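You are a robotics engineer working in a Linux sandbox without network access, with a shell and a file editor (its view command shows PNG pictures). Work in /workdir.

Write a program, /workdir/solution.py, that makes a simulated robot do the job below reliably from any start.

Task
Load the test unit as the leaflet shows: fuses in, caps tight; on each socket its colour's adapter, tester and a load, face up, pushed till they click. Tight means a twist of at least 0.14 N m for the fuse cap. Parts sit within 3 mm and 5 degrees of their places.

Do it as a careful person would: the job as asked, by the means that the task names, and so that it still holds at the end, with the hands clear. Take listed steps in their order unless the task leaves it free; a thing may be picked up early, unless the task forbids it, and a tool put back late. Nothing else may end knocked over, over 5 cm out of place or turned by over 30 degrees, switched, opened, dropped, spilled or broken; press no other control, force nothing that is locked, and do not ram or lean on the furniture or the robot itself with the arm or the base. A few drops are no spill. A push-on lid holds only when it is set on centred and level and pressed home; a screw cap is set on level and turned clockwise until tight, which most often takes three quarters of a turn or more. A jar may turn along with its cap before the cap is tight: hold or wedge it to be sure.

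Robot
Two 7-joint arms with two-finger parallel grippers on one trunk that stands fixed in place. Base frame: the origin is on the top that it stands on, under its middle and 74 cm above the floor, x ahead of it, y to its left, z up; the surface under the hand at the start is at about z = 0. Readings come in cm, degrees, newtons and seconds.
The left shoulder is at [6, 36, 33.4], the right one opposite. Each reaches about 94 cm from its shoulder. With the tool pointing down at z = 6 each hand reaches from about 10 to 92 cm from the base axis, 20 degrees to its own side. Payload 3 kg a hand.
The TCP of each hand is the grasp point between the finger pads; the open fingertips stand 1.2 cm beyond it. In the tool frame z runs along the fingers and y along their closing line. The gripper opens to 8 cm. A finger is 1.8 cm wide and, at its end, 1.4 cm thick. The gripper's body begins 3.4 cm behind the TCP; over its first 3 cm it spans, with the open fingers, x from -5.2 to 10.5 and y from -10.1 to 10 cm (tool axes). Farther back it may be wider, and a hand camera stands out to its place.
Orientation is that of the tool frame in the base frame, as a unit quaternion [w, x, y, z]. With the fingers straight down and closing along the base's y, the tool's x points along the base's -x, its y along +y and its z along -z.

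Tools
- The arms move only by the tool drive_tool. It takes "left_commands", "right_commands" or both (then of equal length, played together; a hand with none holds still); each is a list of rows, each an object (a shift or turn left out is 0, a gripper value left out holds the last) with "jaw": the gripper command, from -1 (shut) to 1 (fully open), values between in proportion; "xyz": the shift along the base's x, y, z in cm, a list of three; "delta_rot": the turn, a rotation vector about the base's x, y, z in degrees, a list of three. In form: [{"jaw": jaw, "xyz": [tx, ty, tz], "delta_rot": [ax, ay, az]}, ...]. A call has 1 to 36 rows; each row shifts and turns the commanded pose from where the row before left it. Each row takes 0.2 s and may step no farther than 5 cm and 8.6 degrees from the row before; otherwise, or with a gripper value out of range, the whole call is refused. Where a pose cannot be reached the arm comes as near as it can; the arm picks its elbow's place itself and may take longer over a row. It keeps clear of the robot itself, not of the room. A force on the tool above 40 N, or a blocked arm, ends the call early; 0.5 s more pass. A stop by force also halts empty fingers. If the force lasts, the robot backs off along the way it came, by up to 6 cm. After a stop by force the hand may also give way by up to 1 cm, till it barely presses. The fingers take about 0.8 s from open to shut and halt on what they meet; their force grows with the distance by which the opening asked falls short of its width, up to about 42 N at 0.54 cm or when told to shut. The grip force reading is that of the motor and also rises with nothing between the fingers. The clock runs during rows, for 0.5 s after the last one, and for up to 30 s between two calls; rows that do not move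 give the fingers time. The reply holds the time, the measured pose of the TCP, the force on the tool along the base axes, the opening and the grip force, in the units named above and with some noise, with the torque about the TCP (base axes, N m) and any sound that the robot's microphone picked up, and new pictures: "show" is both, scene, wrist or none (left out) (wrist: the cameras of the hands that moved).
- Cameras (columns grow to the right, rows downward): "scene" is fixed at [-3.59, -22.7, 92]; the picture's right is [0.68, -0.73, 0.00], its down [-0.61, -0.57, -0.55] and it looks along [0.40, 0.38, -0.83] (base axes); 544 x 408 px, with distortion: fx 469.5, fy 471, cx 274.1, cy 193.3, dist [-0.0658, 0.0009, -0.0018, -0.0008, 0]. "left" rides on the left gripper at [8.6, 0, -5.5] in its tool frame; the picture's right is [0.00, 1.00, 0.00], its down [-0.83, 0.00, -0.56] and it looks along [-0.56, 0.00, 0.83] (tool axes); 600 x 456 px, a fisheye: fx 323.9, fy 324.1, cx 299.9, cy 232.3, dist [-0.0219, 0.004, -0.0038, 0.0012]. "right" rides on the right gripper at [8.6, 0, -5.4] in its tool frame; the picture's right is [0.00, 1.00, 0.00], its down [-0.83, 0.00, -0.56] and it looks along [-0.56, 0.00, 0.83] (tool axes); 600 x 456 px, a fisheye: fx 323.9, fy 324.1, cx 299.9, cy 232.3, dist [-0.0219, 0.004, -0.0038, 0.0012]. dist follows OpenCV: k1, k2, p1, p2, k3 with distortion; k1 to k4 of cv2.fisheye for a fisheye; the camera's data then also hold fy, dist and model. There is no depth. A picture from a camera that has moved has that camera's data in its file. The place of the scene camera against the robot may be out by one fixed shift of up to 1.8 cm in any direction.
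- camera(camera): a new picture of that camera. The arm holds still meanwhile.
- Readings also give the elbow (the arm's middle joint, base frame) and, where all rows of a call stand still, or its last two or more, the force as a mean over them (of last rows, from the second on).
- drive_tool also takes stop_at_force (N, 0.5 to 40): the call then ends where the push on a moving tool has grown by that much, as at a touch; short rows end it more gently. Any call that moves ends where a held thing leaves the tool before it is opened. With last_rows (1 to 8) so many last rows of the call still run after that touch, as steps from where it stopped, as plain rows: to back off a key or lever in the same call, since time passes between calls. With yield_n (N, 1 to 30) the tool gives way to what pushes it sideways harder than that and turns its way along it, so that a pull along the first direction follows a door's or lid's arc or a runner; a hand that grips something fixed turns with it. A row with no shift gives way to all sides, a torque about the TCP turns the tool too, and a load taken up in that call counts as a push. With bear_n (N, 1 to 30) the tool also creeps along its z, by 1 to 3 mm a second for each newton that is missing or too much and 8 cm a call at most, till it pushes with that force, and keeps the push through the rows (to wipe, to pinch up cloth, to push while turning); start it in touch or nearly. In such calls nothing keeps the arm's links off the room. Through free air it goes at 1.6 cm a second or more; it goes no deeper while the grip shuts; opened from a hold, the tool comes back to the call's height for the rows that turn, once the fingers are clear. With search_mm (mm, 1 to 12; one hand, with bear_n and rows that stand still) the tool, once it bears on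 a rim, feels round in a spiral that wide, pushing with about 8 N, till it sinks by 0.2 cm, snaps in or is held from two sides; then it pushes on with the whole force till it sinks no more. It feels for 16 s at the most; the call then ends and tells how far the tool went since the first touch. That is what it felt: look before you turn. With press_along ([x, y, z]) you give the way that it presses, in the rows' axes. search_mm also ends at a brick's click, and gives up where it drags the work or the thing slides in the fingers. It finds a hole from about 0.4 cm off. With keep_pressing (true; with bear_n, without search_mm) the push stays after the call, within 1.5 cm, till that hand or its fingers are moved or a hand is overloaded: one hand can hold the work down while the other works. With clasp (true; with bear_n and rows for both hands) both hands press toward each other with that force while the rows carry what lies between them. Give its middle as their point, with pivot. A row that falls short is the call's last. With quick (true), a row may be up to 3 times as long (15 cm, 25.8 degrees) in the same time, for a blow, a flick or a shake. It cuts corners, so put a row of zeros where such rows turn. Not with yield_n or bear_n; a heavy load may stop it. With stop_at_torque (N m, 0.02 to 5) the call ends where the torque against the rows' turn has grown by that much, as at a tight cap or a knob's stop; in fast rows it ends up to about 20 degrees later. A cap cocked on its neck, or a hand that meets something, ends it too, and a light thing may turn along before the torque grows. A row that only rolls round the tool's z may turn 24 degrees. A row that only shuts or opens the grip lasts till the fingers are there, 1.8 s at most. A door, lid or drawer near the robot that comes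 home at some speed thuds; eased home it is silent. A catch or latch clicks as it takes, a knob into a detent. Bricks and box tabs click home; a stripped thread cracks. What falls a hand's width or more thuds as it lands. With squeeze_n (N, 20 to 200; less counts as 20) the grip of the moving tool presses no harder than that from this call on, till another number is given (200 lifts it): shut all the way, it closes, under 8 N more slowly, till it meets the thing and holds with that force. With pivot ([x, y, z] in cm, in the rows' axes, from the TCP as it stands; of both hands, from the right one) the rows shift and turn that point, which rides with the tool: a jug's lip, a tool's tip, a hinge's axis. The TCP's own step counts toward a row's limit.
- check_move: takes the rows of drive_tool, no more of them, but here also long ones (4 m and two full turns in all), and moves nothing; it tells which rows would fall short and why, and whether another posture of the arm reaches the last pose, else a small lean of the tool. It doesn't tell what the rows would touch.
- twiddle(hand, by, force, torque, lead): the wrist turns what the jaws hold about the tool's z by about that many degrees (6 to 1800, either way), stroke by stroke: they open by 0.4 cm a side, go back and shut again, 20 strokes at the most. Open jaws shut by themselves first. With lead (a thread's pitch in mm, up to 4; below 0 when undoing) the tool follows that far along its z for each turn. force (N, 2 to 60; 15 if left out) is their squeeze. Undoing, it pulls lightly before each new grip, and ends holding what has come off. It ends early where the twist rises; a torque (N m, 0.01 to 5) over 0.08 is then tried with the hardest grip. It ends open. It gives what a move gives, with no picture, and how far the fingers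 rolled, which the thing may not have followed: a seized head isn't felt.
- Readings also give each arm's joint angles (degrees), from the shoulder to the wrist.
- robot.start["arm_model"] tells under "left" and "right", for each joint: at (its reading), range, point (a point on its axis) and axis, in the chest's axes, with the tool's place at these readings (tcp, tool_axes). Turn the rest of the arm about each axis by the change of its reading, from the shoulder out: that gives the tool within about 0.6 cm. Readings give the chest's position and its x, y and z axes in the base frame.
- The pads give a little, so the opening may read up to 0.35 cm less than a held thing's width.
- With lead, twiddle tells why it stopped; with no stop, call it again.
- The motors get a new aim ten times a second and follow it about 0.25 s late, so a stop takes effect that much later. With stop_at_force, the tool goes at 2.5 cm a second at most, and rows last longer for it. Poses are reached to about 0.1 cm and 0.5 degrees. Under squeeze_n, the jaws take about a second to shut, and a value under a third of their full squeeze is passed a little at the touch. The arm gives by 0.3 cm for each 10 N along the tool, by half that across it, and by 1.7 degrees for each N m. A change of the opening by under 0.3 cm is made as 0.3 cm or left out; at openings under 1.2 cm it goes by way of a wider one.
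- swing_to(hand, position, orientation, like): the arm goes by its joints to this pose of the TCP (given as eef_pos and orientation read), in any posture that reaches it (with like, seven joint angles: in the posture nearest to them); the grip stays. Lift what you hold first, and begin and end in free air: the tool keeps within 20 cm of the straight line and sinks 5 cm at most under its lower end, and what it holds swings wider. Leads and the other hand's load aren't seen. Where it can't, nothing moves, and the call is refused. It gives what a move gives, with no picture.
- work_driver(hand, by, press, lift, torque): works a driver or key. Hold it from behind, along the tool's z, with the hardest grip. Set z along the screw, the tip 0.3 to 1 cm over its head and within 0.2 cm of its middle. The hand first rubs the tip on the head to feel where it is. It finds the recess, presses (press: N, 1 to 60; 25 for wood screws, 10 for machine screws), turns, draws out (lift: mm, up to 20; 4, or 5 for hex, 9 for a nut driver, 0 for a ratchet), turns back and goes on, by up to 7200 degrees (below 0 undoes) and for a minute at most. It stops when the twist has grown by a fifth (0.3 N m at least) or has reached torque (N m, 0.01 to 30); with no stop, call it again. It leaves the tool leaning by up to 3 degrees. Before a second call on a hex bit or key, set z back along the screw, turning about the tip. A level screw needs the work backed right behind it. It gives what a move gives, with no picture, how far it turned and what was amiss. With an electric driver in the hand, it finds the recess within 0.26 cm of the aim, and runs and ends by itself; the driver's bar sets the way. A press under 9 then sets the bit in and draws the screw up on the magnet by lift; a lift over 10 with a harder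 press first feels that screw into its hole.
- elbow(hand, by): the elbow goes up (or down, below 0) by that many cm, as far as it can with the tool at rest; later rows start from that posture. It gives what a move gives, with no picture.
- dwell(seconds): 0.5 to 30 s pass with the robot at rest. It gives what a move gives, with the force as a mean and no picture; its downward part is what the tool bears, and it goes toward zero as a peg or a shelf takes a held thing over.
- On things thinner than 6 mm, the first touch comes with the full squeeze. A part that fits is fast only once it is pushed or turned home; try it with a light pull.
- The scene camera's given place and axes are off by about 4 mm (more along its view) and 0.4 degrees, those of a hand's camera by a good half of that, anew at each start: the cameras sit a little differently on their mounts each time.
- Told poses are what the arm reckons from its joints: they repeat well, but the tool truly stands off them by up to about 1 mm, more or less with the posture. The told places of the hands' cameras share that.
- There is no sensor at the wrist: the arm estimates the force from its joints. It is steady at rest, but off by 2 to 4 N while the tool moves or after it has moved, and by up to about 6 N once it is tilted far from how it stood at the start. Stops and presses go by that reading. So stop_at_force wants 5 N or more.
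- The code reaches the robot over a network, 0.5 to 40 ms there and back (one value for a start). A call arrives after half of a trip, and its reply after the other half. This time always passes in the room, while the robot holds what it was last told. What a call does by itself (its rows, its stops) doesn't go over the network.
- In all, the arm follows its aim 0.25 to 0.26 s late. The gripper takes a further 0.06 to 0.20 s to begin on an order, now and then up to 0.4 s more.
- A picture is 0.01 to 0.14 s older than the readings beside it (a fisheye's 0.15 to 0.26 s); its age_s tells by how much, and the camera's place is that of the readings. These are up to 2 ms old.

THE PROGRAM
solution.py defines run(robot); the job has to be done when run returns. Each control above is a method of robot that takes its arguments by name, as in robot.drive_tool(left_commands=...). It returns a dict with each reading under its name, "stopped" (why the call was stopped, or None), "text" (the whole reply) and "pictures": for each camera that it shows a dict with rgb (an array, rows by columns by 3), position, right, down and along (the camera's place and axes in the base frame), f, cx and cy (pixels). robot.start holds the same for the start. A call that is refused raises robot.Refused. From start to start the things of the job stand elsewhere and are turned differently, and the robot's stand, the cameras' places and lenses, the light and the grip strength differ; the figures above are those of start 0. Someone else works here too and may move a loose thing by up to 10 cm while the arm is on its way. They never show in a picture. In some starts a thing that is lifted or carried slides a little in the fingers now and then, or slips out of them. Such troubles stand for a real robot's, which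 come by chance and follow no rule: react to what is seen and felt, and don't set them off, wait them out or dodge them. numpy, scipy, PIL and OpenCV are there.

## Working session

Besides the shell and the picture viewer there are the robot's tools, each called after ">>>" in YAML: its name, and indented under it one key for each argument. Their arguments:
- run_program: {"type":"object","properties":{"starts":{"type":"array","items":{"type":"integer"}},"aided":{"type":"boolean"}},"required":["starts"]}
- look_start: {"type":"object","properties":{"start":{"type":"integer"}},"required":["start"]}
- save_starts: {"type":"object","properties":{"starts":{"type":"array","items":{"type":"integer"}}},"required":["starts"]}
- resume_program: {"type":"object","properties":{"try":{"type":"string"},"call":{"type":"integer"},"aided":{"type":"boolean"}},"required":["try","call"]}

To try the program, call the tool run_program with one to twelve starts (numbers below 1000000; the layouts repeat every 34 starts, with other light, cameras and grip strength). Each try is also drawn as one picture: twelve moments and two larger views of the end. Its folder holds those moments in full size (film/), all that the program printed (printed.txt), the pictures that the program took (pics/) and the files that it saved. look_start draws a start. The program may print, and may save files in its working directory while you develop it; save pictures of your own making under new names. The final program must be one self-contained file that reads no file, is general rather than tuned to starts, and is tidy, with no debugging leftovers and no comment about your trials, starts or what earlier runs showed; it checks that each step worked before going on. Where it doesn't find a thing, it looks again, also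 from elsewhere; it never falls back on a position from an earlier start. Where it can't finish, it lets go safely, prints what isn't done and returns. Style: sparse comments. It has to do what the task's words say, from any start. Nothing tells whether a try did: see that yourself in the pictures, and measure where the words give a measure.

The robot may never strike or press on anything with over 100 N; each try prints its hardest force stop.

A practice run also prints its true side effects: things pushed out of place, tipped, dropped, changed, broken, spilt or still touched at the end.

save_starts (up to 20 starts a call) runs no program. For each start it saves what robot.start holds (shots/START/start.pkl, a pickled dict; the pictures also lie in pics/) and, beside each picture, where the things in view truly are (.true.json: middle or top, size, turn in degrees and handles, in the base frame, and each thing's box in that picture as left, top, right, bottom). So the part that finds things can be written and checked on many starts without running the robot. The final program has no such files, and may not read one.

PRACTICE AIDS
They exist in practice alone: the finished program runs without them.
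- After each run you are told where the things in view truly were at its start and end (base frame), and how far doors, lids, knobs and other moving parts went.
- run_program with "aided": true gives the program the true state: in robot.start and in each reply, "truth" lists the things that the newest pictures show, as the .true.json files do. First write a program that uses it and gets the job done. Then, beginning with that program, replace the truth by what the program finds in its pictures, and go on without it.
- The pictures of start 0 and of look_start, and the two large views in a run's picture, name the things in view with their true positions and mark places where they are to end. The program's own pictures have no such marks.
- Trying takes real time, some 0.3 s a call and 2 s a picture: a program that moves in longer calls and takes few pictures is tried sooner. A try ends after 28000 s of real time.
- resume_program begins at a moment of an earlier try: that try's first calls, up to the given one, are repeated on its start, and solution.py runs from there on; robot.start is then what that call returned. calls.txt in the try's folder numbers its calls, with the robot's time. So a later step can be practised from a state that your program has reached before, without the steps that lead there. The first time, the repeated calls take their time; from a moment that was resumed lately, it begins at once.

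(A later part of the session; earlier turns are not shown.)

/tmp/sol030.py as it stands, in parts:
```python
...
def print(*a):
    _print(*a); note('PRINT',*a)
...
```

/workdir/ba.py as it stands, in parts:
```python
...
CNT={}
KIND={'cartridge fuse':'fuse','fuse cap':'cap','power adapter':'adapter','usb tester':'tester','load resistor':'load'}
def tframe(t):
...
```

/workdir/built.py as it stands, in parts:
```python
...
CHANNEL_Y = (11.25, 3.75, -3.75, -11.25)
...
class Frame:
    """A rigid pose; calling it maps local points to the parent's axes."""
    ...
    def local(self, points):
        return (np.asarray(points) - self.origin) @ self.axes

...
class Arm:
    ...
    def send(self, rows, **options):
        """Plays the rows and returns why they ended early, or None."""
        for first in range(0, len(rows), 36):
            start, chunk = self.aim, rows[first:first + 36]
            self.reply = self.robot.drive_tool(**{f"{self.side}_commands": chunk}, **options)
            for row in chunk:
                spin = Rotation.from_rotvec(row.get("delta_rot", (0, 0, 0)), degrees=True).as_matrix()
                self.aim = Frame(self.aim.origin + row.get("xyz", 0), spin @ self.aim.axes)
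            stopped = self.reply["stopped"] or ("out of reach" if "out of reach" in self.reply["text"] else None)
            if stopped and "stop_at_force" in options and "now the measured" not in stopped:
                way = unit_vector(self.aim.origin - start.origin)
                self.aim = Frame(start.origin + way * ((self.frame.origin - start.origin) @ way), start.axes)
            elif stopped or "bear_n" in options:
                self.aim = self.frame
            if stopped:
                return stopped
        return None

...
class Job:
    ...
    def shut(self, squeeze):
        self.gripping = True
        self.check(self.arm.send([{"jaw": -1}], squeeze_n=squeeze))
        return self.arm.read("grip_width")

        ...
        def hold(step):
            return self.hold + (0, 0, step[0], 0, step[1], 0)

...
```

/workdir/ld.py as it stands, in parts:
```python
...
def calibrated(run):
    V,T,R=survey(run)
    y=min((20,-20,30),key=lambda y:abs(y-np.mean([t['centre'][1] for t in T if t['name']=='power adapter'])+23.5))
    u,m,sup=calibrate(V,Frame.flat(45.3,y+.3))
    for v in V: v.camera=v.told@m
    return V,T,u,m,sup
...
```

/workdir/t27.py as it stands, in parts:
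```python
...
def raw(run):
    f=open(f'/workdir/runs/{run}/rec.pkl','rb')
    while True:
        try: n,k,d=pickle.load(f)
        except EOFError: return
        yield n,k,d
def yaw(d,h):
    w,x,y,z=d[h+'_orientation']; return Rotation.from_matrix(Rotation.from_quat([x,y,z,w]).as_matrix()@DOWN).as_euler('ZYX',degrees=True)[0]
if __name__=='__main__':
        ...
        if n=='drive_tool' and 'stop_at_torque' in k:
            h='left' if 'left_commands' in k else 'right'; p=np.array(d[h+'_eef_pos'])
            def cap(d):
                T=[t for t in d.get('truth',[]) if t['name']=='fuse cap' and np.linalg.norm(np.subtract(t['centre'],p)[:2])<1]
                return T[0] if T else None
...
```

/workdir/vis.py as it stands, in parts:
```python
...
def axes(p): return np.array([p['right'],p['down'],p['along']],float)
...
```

View /workdir/v/a.png

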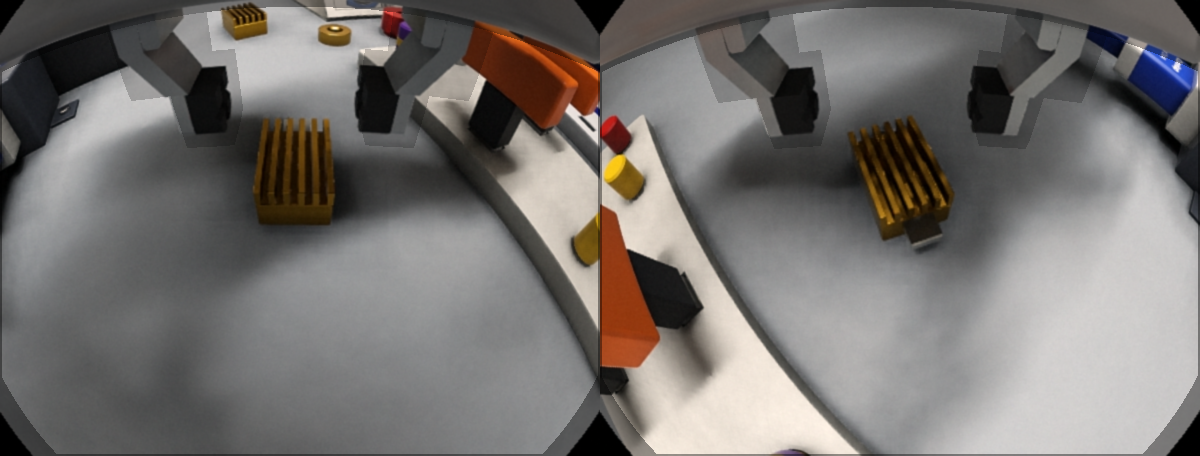

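```bash
cd /workdir && cat e5.py; cat runs/033*/printed.txt | head -40; cat t34.py | head -60
```

```text
import re,json
def main(robot):
    arm=Arm(robot,'right'); Arm(robot,'left').stand_by(35); arm.stand_by(); out=[]
    for bearing in (0,-50,35,89):
        home=np.r_[arm.shoulder[:2]+35*turn('z',min(bearing,45))[:2,0],20,min(bearing,45),0,0]
        for _ in range(2):
            arm.move(*arm.arc(arm.pose,home),rest=1); arm.unwind()
        for pitch in (45,50,55,60,65) if bearing in(0,89) else (55,):
          for roll in (-40,-20,0,20,40) if bearing<80 else (-50,-40,-30,-20,-10):
            for z in ((1.4,1.8,2.2,2.6,3.0,3.4,12,20) if bearing==0 else (1.8,2.4,3.4)):
                yaw=bearing+roll; h=turn('z',bearing)[:2,0]
                P=[np.r_[arm.shoulder[:2]+r*h,z,yaw,pitch,0] for r in (17,6)]
                P=[P[0]+np.r_[8*turn('z',min(yaw,40))[:2,0],6,0,0,0]]+P
                rows=arm.rows(P[:2],15,25); n=len(rows); rows.append({'xyz':(P[2]-P[1])[:3].tolist()})
                t=robot.check_move(right_commands=rows)['text']
                out.append((bearing,pitch,roll,z,n,t))
    json.dump(out,open('probe.json','w'))
end t=17.9 cpu=1 calls=315
import json,re,collections
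D=json.load(open('runs/033_start9/probe.json'))
T=collections.defaultdict(list); reasons=collections.Counter()
for b,p,roll,z,n,t in D:
    m=re.findall(r'row (\d+): ([^;]*); short by ([\d.]+)',t)
    if not m: s='  ok  '
    else:
        row,why,sh=m[0]; reasons[why]+=1
        s='%5.1f%s'%(6+float(sh),'B' if 'body' in why else 'j' if 'joint' in why else '?') if int(row)==n+1 else ' r%d/%d '%(int(row),n)
    T[b,p,z].append(s)
print(reasons)
for k,v in T.items(): print('%3d %4d %4.1f'%k,' '.join(v))
```

```bash
cd /workdir && cat > t37.py <<'E'
from t27 import *
NAMES=('cartridge fuse','fuse cap','power adapter','usb tester','load resistor')
tot=collections.Counter()
for run in sys.argv[1:]:
    ref=None
    for i,(n,k,d) in enumerate(raw(run)):
        if 'time' not in d or not d.get('truth') or n=='start': continue
        h='left' if 'left_commands' in k or k.get('hand')=='left' else 'right'
        w,x,y,z=d[h+'_orientation']; F=Frame(d[h+'_eef_pos'],Rotation.from_quat([x,y,z,w]).as_matrix())
        c=k.get(h+'_commands',[{}])
        def near(name=None):
            T=[t for t in d['truth'] if t['name'] in NAMES and (name in (None,t['name'])) and np.linalg.norm(np.subtract(t['centre'],F.origin))<3]
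            return min(T,key=lambda t:np.linalg.norm(np.subtract(t['centre'],F.origin))) if T else None
        if 'squeeze_n' in k:
            t=near(); ref=(t['name'],F.local(t['centre']),i) if t else None; seen=np.zeros(3)
            if ref and F.origin[2]<5.5: tot[ref[0]]+=1
            continue
        if any('jaw' in r for r in c) or 'stop_at_force' in k or 'bear_n' in k: ref=None
        if ref:
            t=near(ref[0])
            if not t: continue
            e=F.local(t['centre'])-ref[1]
            if np.linalg.norm(e-seen)>0.19: print(run,ref[2],i,ref[0],'tool',e,'world',F.axes@e,'z %.1f'%F.origin[2],d.get('stopped') or ''); seen=e
print(tot)
E
python3 t37.py 030_start{0,1,2,3,4,5,6,7,8,9,10,11} | cut -c1-170
```

```text
030_start0 628 629 usb tester tool [0.05 0.02 0.19] world [-0.05  0.02 -0.19] z 13.0 
030_start4 1030 1031 load resistor tool [ 0.1  -0.05  0.16] world [ 0.03 -0.07 -0.18] z 13.1 
030_start5 243 244 fuse cap tool [-0.15 -0.12 -0.04] world [ 0.04 -0.19  0.04] z 8.6 
030_start5 332 333 fuse cap tool [-0.17 -0.13  0.06] world [ 0.05 -0.21 -0.06] z 8.5 
030_start5 372 373 fuse cap tool [-0.16 -0.15 -0.04] world [ 0.05 -0.21  0.04] z 8.6 stopped in row 6 (left hand): the torque grew by the amount asked; the commanded pose
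030_start5 414 415 cartridge fuse tool [-0.24 -0.09 -0.07] world [ 0.13 -0.22  0.07] z 8.6 
030_start5 418 419 cartridge fuse tool [-0.24 -0.07 -0.04] world [ 0.14 -0.21  0.04] z 8.6 
030_start5 422 423 cartridge fuse tool [-0.24 -0.09 -0.05] world [ 0.13 -0.22  0.05] z 8.6 
030_start5 426 427 cartridge fuse tool [-0.2  -0.09 -0.05] world [ 0.1  -0.19  0.05] z 8.6 
030_start5 430 431 cartridge fuse tool [-0.22 -0.11 -0.04] world [ 0.11 -0.23  0.04] z 8.6 
030_start5 434 435 cartridge fuse tool [-0.25 -0.09 -0.04] world [ 0.14 -0.23  0.04] z 8.6 
030_start5 438 439 cartridge fuse tool [-0.25 -0.09 -0.05] world [ 0.14 -0.22  0.05] z 8.6 
030_start5 442 443 cartridge fuse tool [-0.22 -0.11 -0.04] world [ 0.11 -0.22  0.04] z 8.6 
030_start5 446 447 cartridge fuse tool [-0.22 -0.08 -0.05] world [ 0.13 -0.2   0.05] z 8.5 
030_start5 450 451 cartridge fuse tool [-0.25 -0.1  -0.05] world [ 0.14 -0.23  0.05] z 8.6 
030_start5 454 455 cartridge fuse tool [-0.24 -0.09 -0.05] world [ 0.13 -0.21  0.05] z 8.6 
030_start5 458 459 cartridge fuse tool [-0.24 -0.08 -0.05] world [ 0.14 -0.21  0.05] z 8.6 
030_start5 553 554 power adapter tool [-0.29  0.16  0.09] world [ 0.19  0.24 -0.16] z 13.0 
030_start5 553 555 power adapter tool [-0.41  0.23  0.26] world [ 0.26  0.23 -0.41] z 12.9 
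030_start5 645 649 usb tester tool [-0.13  0.    0.15] world [ 0.05  0.   -0.19] z 6.7 
030_start6 363 365 fuse cap tool [0.04 0.   0.3 ] world [-0.04  0.   -0.3 ] z 16.0 
030_start6 591 592 power adapter tool [0.53 0.5  0.22] world [-0.76  0.03  0.03] z 13.0 
030_start6 702 703 load resistor tool [-0.08  0.03  0.2 ] world [ 0.06  0.06 -0.2 ] z 13.1 
030_start6 759 761 load resistor tool [0.   0.03 0.67] world [-0.    0.02 -0.67] z 12.6 
030_start6 779 781 load resistor tool [ 0.04 -0.    0.24] world [-0.    0.03 -0.24] z 13.0 
030_start7 768 772 load resistor tool [-0.08 -0.01  0.19] world [ 0.03 -0.01 -0.2 ] z 7.1 
030_start10 88 91 cartridge fuse tool [-0.02  0.26 -0.04] world [0.02 0.26 0.04] z 16.1 
030_start10 410 411 cartridge fuse tool [ 0.18 -0.06 -0.01] world [-0.18  0.07  0.01] z 8.6 
030_start10 800 802 load resistor tool [ 0.09 -0.19 -0.12] world [0.07 0.21 0.09] z 13.0 
Counter({'load resistor': 58, 'power adapter': 55, 'cartridge fuse': 49, 'usb tester': 44, 'fuse cap': 39})
```

```bash
cd /workdir && ls runs | tail -8; cat e4.py; for r in runs/031* runs/032*; do echo $r; head -c 3500 $r/printed.txt; done
```

```text
030_start5
030_start6
030_start7
030_start8
030_start9
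031_start2
032_start9
033_start9
OFF=[(0,0),(0.25,0),(0,0.25),(-0.2,-0.2)]
class J(Job):
    k=0
    def feel_hold(self, view):
        if self.held.kind!='fuse': return Job.feel_hold(self,view)
    def screw(self,home): return True
    def tr(self,part):
        nm={'fuse':'cartridge','cap':'fuse cap','adapter':'adapter','tester':'tester','load':'load'}[part.kind]
        F=self.arm.frame; T=[t for t in self.arm.reply.get('truth',[]) if nm in t['name']]
        if not T: return ''
        t=min(T,key=lambda t:np.linalg.norm(np.subtract(t['centre'],F.origin)))
        return 'T %s tilt %s yaw %s rel %s'%(t['centre'],t['tilt'],t['yaw'],_f(F.local(t['centre'])))
    def push(self, part, home, approach=True):
        depth, beyond, force, slack = {"fuse": (2.3, -0.55, 7, 1.2), "cap": (1.8, 0.15, 7, 0.3)}.get(part.kind, (part.nose, 0.9, 24, 0.3))
        way = home.axes[:, 0] if part.nose else -home.axes[:, 2]
        a,b=OFF[self.k%4]; self.k+=1
        goal = tool_at(home@Frame((0,a,b) if part.nose else (a,b,0)), self.hold); goal0=tool_at(home,self.hold)
        def at(distance): return goal + np.r_[way * distance, 0, 0, 0]
        start = at(-depth - 0.6)
        self.go(raised(start, self.arm.pose[2] - start[2]), raised(start, 2.5))
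        self.come_down(start, start, 10)
        miss=start[:3]-self.arm.frame.origin; goal[:3]+=miss
        self.go(at(-depth-0.3),rest=1)
        def where(): return home.axes.T@(self.arm.frame.origin-goal0[:3])
        note('pre',part,(a,b),'miss',miss,'at',where(),self.tr(part))
        self.go(at(beyond), step=0.2, stop_at_force=min(force,10))
        reached = (self.arm.frame.origin - goal0[:3]) @ way
        note("push", where(), self.arm.read("wrist_force"), self.arm.reply.get("heard"),self.tr(part))
        if reached<-slack:
            t0=self.arm.reply['time']
            s=self.arm.send([{}],bear_n=force if part.nose else 8,search_mm=5,press_along=way.tolist())
            reached = (self.arm.frame.origin - goal0[:3]) @ way
            keys=[l for l in self.arm.reply['text'].split('\n') if not l.startswith(('left_','right_','time','chest','left joints','right joints'))]
            note('search',self.arm.reply['time']-t0,where(),self.arm.read("wrist_force"),self.tr(part),keys)
            if reached<-slack: self.go(self.arm.pose+np.r_[way*(-depth-.6-reached),0,0,0])
        return reached > -slack
def main(robot):
    job=J(robot)
    if int(robot.start['left_eef_pos'][0]*100)%2: KINDS['fuse']=KINDS['fuse']._replace(squeeze=42)
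    print('squeeze',KINDS['fuse'].squeeze)
    job.locate()
    global TRIES,PROBES
    TRIES=2; PROBES=((0,0),(0,0))
    for kind in KINDS: job.fit_all(kind)
    job.finish()
runs/031_start2
cw30 33.2 37.7/-83:-0.04 34.8/-86:-0.03 32.0/-89:0.21 29.0/-92:-0.01 25.8/-95:0.10 22.8/-98:0.18 20.1/-100:0.25 17.1/-103:0.19 14.2/-105:0.29 11.1/-105:0.36 8.0/-105:0.32 5.0/-105:0.28 1.9/-105:0.33 -1.0/-105:0.37 -3.6/-105:0.38
open -4.6/-105:-0.01
ccw30 32.8 -4.6/-105:-0.07 -1.8/-102:-0.29 1.1/-100:-0.31 4.0/-97:-0.12 7.3/-94:-0.17 10.1/-91:-0.16 13.3/-88:-0.12 16.4/-86:-0.11
cw30 32.8 16.4/-86:-0.11 13.8/-88:0.08 10.6/-91:0.11 8.0/-94:0.20 5.2/-97:0.35 2.2/-100:0.10 -1.0/-103:0.24 -3.7/-105:0.35 -6.5/-105:0.47 -9.5/-105:0.50 -12.9/-105:0.45
open -13.4/-105:-0.04
cw42 32.9 31.7/-105:-0.03 29.3/-105:0.43 26.3/-105:0.37 23.0/-105:0.39 20.3/-105:0.39 17.4/-105:0.27 14.1/-105:0.30 11.1/-105:0.25 7.8/-105:0.28 5.0/-105:0.24 1.7/-105:0.20
open 1.7/-105:0.00
ccw42 32.7 1.5/-105:-0.05 4.2/-102:-0.09 7.0/-100:-0.12 10.3/-96:-0.16 13.3/-93:-0.29 16.3/-90:-0.08 19.5/-87:-0.11 22.6/-84:-0.08 25.7/-81:-0.16 28.7/-78:0.02 31.4/-75:-0.02
open 31.4/-75:0.09
tw 32.3/-103:0.04 ['time: 321.1', 'stops so far: 3, the hardest at 40 N', 'fingers rolled: 55.0', 'strokes: 2', 'stopped: the twist at the wrist rose to the torque asked for']
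ccw42 33.1 32.3/-103:0.03 34.9/-101:-0.24 38.1/-98:-0.12 41.0/-95:-0.07 44.0/-92:-0.29 47.1/-89:0.00 50.1/-86:-0.06 53.2/-83:-0.04
open 53.2/-83:0.09
runs/032_start9
end t=28.1 cpu=1 calls=292
```

```bash
cd /workdir && cat t28.py t29.py; grep -h -E " (push|at|search) " runs/030_start{0,1,2,3}/log.txt | grep -v -E "fuse|cap" | awk '$4!~/^\[[3-5]\./' | cut -c1-100 | head -90
```

```text
from t27 import *
def show(run,a,b):
    for i,(n,k,d) in enumerate(raw(run)):
        if a<=i<=b and n=='drive_tool':
            h='left' if 'left_commands' in k else 'right'; p=np.array(d[h+'_eef_pos'])
            if p[2]>6: continue
            T=[t for t in d.get('truth',[]) if abs(t['centre'][1]-p[1])<1.5 and t['centre'][0]>28 and 2<t['centre'][2]<5 and t['name'][:4] in('load','usb ','powe')]
            w,x,y,z=d[h+'_orientation']; e=Rotation.from_matrix(Rotation.from_quat([x,y,z,w]).as_matrix()@DOWN).as_euler('ZYX',degrees=True)
            print(i,p,e.round(1),np.array(d[h+'_wrist_force']),{a:v for a,v in k.items() if a in('stop_at_force','bear_n')},d.get('heard',''),' '.join('%s%s/%s'%(t['name'][0],t['centre'][::2],t['tilt']) for t in sorted(T,key=lambda t:-t['centre'][0])))
if __name__=='__main__': show(sys.argv[1],int(sys.argv[2]),int(sys.argv[3]))
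from t27 import *
import re,collections
C=collections.Counter()
for run in sys.argv[1:]:
    L=[l.split() for l in open(f'runs/{run}/log.txt')]
    at={int(l[0]):l for l in L if l[2]=='at'}; se={int(l[0]):l for l in L if l[2]=='search'}
    hands={int(l[0]):' '.join(l[3:]) for l in L if l[2]=='hand'}
    last=None; D=[]
    for i,(n,k,d) in enumerate(raw(run)):
        D.append((n,{a:v for a,v in k.items() if 'commands' not in a},{a:v for a,v in d.items() if a not in('pictures','text')},'left' if 'left_commands' in k else 'right'))
    for i,l in at.items():
        kind=[w for w in l if w in KINDS][0]; v=[float(x) for x in re.findall(r'-?[\d.]+',' '.join(l[3:]))]
        rim={'fuse':v[2]>1.2,'cap':v[2]>.45}.get(kind,v[0]<.28-KINDS[kind].nose)
        res='direct'
        if i+1 in se:
            w=[float(x) for x in re.findall(r'-?\d[\d.]*',' '.join(se[i+1][3:]))]
            res='searchfail' if {'fuse':w[2]>1.2,'cap':w[2]>.45}.get(kind,w[0]<.28-KINDS[kind].nose) else 'search'
        C[kind,res,'snap' if 'snap' in str(D[i][2].get('heard')) else '']+=1
        if kind in('load','tester') and (kind=='load' or res!='direct'):
            d=D[i-1][2]; h=D[i][3]; p=np.array(d[h+'_eef_pos'])
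            T=sorted([t for t in d.get('truth',[]) if abs(t['centre'][1]-p[1])<1.5 and t['centre'][0]>28 and 2<t['centre'][2]<5 and t['name'][:4] in('load','usb ','powe')],key=lambda t:-t['centre'][0])
            ty=min([y+c for y in(20,-20,30) for c in CHANNEL_Y],key=lambda y:abs(y-p[1]))
            print(run[9:],i,kind,res,'dy %.2f %.2f'%(p[1]-ty,D[i][2][h+'_eef_pos'][1]-ty),'x %.2f'%v[0],D[i][2].get('heard') or '','Fx %.0f'%D[i][2][h+'_wrist_force'][0],' '.join('%s%s/%s'%(t['name'][0],t['centre'][2],t['tilt']) for t in T[1:]),hands.get(max([j for j in hands if j<i])))
print(sorted(C.items()))
35 74 search [-0.08 -0.02 0.28] None
95 148 search [-0.08 -0.16 0.19] None
461 656 push [-1.63 11.18 3.29] None the force on the tool changed by as much
461 656 at red adapter [-1.55 -0.03 0.07]
462 659 search [-0.1 -0.05 0.16] snap
499 711 push [-1.59 -3.82 3.32] None the force on the tool changed by as much
499 711 at green adapter [-1.53 -0.06 0.07]
500 715 search [-0.13 -0.09 0.07] snap
535 760 push [-0.2 3.65 3.23] snap  the force on the tool changed by as muc
535 760 at yellow adapter [-0.11 -0.07 -0.01]
615 870 push [-0.2 -11.36 3.26] snap  the force on the tool changed by as muc
615 870 at blue adapter [-0.16 -0.07 0.01]
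635 897 push [-5.24 3.64 3.27] snap  the force on the tool changed by as muc
635 897 at yellow tester [-0.06 0.01 0]
654 923 push [-5.19 11.26 3.2] snap  the force on the tool changed by as muc
654 923 at red tester [-0.04 0.06 -0.03]
732 1041 push [-5.26 -11.3 3.31] snap  the force on the tool changed by as muc
732 1041 at blue tester [-0.14 -0.03 0.05]
751 1065 push [-5.18 -3.82 3.25] snap  the force on the tool changed by as muc
751 1065 at green tester [-0.03 -0 0]
770 1090 push [-10.7 11.33 3.13] snap 
770 1090 at load [-0.01 0.07 -0.08]
789 1118 push [-10.78 3.68 3.24] snap  the force on the tool changed by as muc
789 1118 at load [-0.15 0.03 -0.03]
822 1170 ODD stopped (left hand): the force on the tool passed its limit at 43 N (the readings are f
852 1217 push [-10.58 -3.73 3.18] snap 
852 1217 at load [0.11 0.07 -0.06]
887 1273 push [-10.79 -11.29 3.27] snap  the force on the tool changed by as muc
887 1273 at load [-0.15 0 0.06]
37 80 search [-0.06 0.08 0.29] None
60 112 search [0 0.05 0.4] None
80 139 search [-0.1 -0.01 0.25] None
461 655 push [-0.19 11.39 3.19] snap  the force on the tool changed by as muc
461 655 at red adapter [-0.12 0.01 -0.04]
553 797 push [-1.67 -11.13 3.16] None the force on the tool changed by as much
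553 797 at blue adapter [-1.6 0.01 -0]
554 801 search [-0.11 0.05 0.05] snap
590 852 push [-0.24 -3.59 3.21] snap  the force on the tool changed by as muc
590 852 at green adapter [-0.19 0.01 0.02]
611 881 push [-0.17 3.9 3.1] snap  the force on the tool changed by as muc
611 881 at yellow adapter [-0.1 0.1 -0.08]
630 910 push [-5.28 11.37 3.21] snap 
630 910 at red tester [-0.09 0.05 -0.05]
649 936 push [-5.23 3.83 3.18] snap  the force on the tool changed by as muc
649 936 at yellow tester [-0.06 0.07 -0.02]
668 960 push [-5.26 -3.59 3.23] snap  the force on the tool changed by as muc
668 960 at green tester [-0.12 0.09 0]
688 985 push [-5.31 -11.11 3.22] snap  the force on the tool changed by as muc
688 985 at blue tester [-0.11 0.05 0.06]
708 1012 push [-10.82 11.38 3.25] snap  the force on the tool changed by as muc
708 1012 at load [-0.16 0.06 0.04]
727 1038 push [-10.79 3.81 3.21] snap  the force on the tool changed by as muc
727 1038 at load [-0.13 0.07 -0.04]
763 1088 push [-10.79 -3.59 3.25] snap  the force on the tool changed by as muc
763 1088 at load [-0.07 0.06 0.04]
798 1137 push [-10.88 -11.1 3.23] snap  the force on the tool changed by as muc
798 1137 at load [-0.2 0.06 0.02]
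35 71 search [-0.07 -0.1 0.28] None
55 96 ODD stopped in row 1 (right hand): the force on the tool passed its limit at 40 N (the reading
55 96 search [-0.1 -0.02 0.29] None
75 120 ODD stopped in row 1 (right hand): the force on the tool passed its limit at 40 N (the readin
75 120 search [-0.15 -0.05 0.31] None
96 146 ODD stopped in row 1 (right hand): the force on the tool passed its limit at 40 N (the readin
96 146 search [-0.11 -0.08 0.18] None
283 390 search [0.02 -0.06 0.06] None
451 607 push [-1.76 3.68 3.16] None  the force on the tool changed by as muc
451 607 at yellow adapter [-1.66 -0.03 0.08]
452 611 search [-0.19 -0.07 0.12] snap
471 633 push [-1.76 11.18 3.16] None  the force on the tool changed by as muc
471 633 at red adapter [-1.66 -0.01 0.03]
472 637 search [-0.16 -0.04 0.16] snap
491 661 push [-0.29 -3.83 3.14] snap : the force on the tool changed by as mu
491 661 at green adapter [-0.18 -0.07 -0.02]
542 730 push [-0.28 -11.34 3.21] snap : the force on the tool changed by as mu
542 730 at blue adapter [-0.18 -0 -0.01]
561 755 push [-5.27 -3.8 3.19] snap 
561 755 at green tester [-0.04 -0.06 -0.01]
582 786 push [-5.31 -11.32 3.25] snap : the force on the tool changed by as mu
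582 786 at blue tester [-0.05 -0.03 0.04]
602 813 push [-5.27 11.22 3.23] snap 
602 813 at red tester [-0.09 0.01 -0.02]
621 839 push [-5.22 3.65 3.23] snap 
621 839 at yellow tester [0.01 -0.03 -0.02]
640 864 push [-10.9 11.19 3.2] snap : the force on the tool changed by as mu
640 864 at load [-0.16 -0.06 0.03]
660 891 push [-10.86 3.65 3.27] snap : the force on the tool changed by as mu
660 891 at load [-0.18 -0.04 -0.04]
696 945 push [-11.91 -3.7 3.31] None  the force on the tool changed by as muc
696 945 at load [-1.18 -0.03 0.04]
697 952 search [-0.17 -0.22 -0.16] snap
```

```bash
cd /workdir && cat > t38.py <<'E'
import re,sys,collections,numpy as np
np.set_printoptions(precision=2,suppress=True,linewidth=200)
S=collections.defaultdict(list); N=collections.Counter()
for run in sys.argv[1:]:
    L=[l.rstrip() for l in open(f'runs/{run}/log.txt')]; kind=None; row=collections.defaultdict(list)
    for l in L:
        w=l.split()
        if w[2]=='pick': pitch=re.findall(r'\[([^\]]*)\]',l)[1].split()[4]
        if w[2]=='at': kind=[k for k in('fuse','cap','adapter','tester','load') if k in w][0]; N[kind]+=1; at=np.array(re.findall(r'\[([^\]]*)\]',l)[0].split(),float)
        if w[2]=='search':
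            v=np.array(re.findall(r'\[([^\]]*)\]',l)[0].split(),float); S[kind].append(v-at); row[kind].append('%s:%s'%(pitch,(v-at)[[0,1] if kind in('fuse','cap') else [1,2]]))
    print(run,{k:' '.join(v) for k,v in row.items()})
for k,v in S.items(): print(k,len(v),N[k],np.mean(v,0),np.std(v,0))
E
python3 t38.py 030_start{0,1,2,3,4,5,6,7,8,9,10,11}
```

```text
030_start0 {'fuse': '0:[-0.09  0.03] 0:[-0.1  -0.14]', 'adapter': '0:[-0.02  0.09] 0:[-0.03  0.  ]'}
030_start1 {'fuse': '0:[-0.05  0.06] 8:[-0.03  0.02] 0:[-0.09 -0.05]', 'adapter': '0:[0.04 0.05]'}
030_start2 {'fuse': '0:[-0.03 -0.1 ] 0:[-0.07 -0.05] 0:[-0.15 -0.07] 0:[-0.1  -0.04]', 'cap': '0:[ 0.01 -0.11]', 'adapter': '0:[-0.04  0.04] 0:[-0.03  0.13]', 'load': '15:[-0.19 -0.2 ] 15:[-0.11 -0.12]'}
030_start3 {'fuse': '0:[-0.11  0.08] 0:[-0.08  0.29] 0:[-0.03  0.1 ]', 'cap': '0:[-0.16  0.11] 0:[-0.11  0.24]', 'load': '15:[0.09 0.05] 15:[0.1  0.05] 0:[ 0.18 -0.28]'}
030_start4 {'fuse': '0:[-0.14 -0.01] 25:[-0.09 -0.09] 25:[-0.04 -0.01] 25:[-0.03 -0.02]', 'cap': '0:[-0.18 -0.06] 0:[-0.22 -0.01]', 'tester': '8:[-0.37  0.99] 8:[-0.29  1.03]'}
030_start5 {'fuse': '0:[-0.22  0.  ] 0:[-0.07 -0.02] 8:[-0.06 -0.04] 0:[-0.1   0.02]', 'cap': '0:[ 0.02 -0.12]', 'adapter': '8:[-0.08 -0.05]', 'tester': '25:[-0.13  0.03]', 'load': '15:[-0.22 -0.09]'}
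030_start6 {'fuse': '8:[-0.09  0.06] 0:[0.01 0.05]', 'load': '0:[-0.02  0.14] 0:[-0.03  0.09] 0:[-0.03  0.2 ]'}
030_start7 {'fuse': '0:[-0.09 -0.06] 25:[-0.19 -0.06] 0:[-0.03  0.02]', 'tester': '0:[0.07 0.3 ]', 'load': '0:[0.01 0.02] 0:[-0.01 -0.03] 35:[0.06 0.26] 15:[ 0.24 -0.35]'}
030_start8 {'fuse': '0:[-0.08 -0.01]', 'load': '15:[ 0.07 -0.18]'}
030_start9 {'fuse': '0:[0.02 0.05] 25:[-0.32  0.12] 0:[-0.06 -0.06]'}
030_start10 {'fuse': '15:[-0.03 -0.14] 0:[-0.07 -0.01]', 'load': '15:[ 0.11 -0.1 ] 0:[-0.05 -0.01] 0:[-0.07  0.01] 0:[0.01 0.1 ] 15:[ 0.31 -0.15]'}
030_start11 {'fuse': '0:[-0.12 -0.03] 0:[-0.04  0.03] 0:[-0.14 -0.04] 25:[-0.26  0.04]', 'load': '35:[-0.01 -0.06] 15:[ 0.18 -0.33]'}
fuse 35 47 [-0.09 -0.   -2.01] [0.07 0.08 0.12]
adapter 6 48 [ 1.47 -0.03  0.04] [0.04 0.04 0.06]
cap 6 47 [-0.11  0.01 -0.57] [0.09 0.13 0.03]
load 21 56 [ 0.64  0.03 -0.05] [0.47 0.13 0.16]
tester 4 50 [ 0.41 -0.18  0.59] [0.43 0.17 0.43]
```

```bash
cd /workdir && cat > t39.py <<'E'
from t27 import *
import re
NM={'fuse':'cartridge fuse','cap':'fuse cap','adapter':'power adapter','tester':'usb tester','load':'load resistor'}
S=collections.defaultdict(list)
for run in sys.argv[1:]:
    L=[l.rstrip() for l in open(f'runs/{run}/log.txt')]; want={}
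    for l in L:
        w=l.split()
        if w[2]=='pick': hold=np.array(re.findall(r'\[([^\]]*)\]',l)[1].split(),float)
        if w[2]=='shut': x,z=float(w[4]),float(w[5])
        if w[2]=='at': want[int(w[0])-1]=([k for k in NM if k in w][0],x,z,hold[4])
    for i,(n,k,d) in enumerate(raw(run)):
        if i in want and d.get('truth'):
            kind,x,z,p=want[i]; h='left' if 'left_commands' in k else 'right'; P=np.array(d[h+'_eef_pos'])
            T=[t for t in d['truth'] if t['name']==NM[kind] and np.linalg.norm(np.subtract(t['centre'],P))<3]
            if not T: continue
            c=np.array(min(T,key=lambda t:np.linalg.norm(np.subtract(t['centre'],P)))['centre'])
            ty=min([y+c for y in(20,-20,30) for c in CHANNEL_Y],key=lambda y:abs(y-P[1])); 
            if kind in('fuse','cap'): S[kind].append([c[0]-49.7,c[0]-(P[0]-x),P[0]-x-49.7,c[1]-P[1],p])
            else: S[kind].append([c[2]-3.18,c[2]-(P[2]-z),P[2]-z-3.18,c[1]-P[1],p])
for k,v in S.items():
    v=np.array(v); print(k,len(v),np.median(v,0),v.std(0)); 
    for p in np.unique(v[:,4]): print('   ',p,(v[:,4]==p).sum(),np.mean(v[v[:,4]==p],0))
E
python3 t39.py 030_start{0,1,2,3,4,5,6,7,8,9,10,11}
```

```text
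fuse 47 [0.1  0.09 0.01 0.01 0.  ] [0.08 0.08 0.08 0.06 9.82]
    0.0 33 [0.09 0.08 0.01 0.01 0.  ]
    8.0 4 [ 0.05  0.09 -0.04 -0.04  8.  ]
    15.0 1 [ 0.1   0.03  0.07  0.08 15.  ]
    25.0 9 [ 0.12  0.12  0.   -0.01 25.  ]
cap 35 [ 0.    0.01 -0.01  0.03  0.  ] [0.09 0.09 0.09 0.06 7.72]
    -15.0 2 [  0.05   0.09  -0.04  -0.01 -15.  ]
    0.0 25 [ 0.03  0.04 -0.01  0.01  0.  ]
    8.0 5 [ 0.02 -0.01  0.03 -0.01  8.  ]
    15.0 1 [ 0.   -0.13  0.13  0.06 15.  ]
    25.0 2 [-0.05 -0.08  0.03  0.03 25.  ]
adapter 41 [ 0.02 -0.04  0.1   0.01  0.  ] [0.06 0.06 0.06 0.06 1.72]
    0.0 39 [ 0.06 -0.04  0.1   0.    0.  ]
    8.0 2 [ 0.02 -0.07  0.09 -0.06  8.  ]
tester 36 [ 0.02 -0.09  0.11  0.    8.  ] [ 0.05  0.05  0.06  0.05 13.58]
    -15.0 1 [  0.02  -0.06   0.08  -0.11 -15.  ]
    0.0 15 [ 0.05 -0.09  0.14 -0.    0.  ]
    8.0 7 [-0.01 -0.11  0.1  -0.01  8.  ]
    15.0 2 [-0.03 -0.07  0.04  0.05 15.  ]
    25.0 6 [ 0.04 -0.12  0.16 -0.02 25.  ]
    35.0 5 [ 0.02 -0.1   0.12  0.01 35.  ]
load 42 [ 0.02 -0.07  0.13  0.01 15.  ] [ 0.12  0.14  0.13  0.05 10.51]
    0.0 15 [ 0.05 -0.13  0.18 -0.    0.  ]
    8.0 3 [ 0.05 -0.1   0.15  0.    8.  ]
    15.0 19 [ 0.04 -0.08  0.12  0.01 15.  ]
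    25.0 1 [ 0.02 -0.15  0.17 -0.03 25.  ]
    35.0 4 [ 0.19 -0.09  0.29  0.01 35.  ]
```

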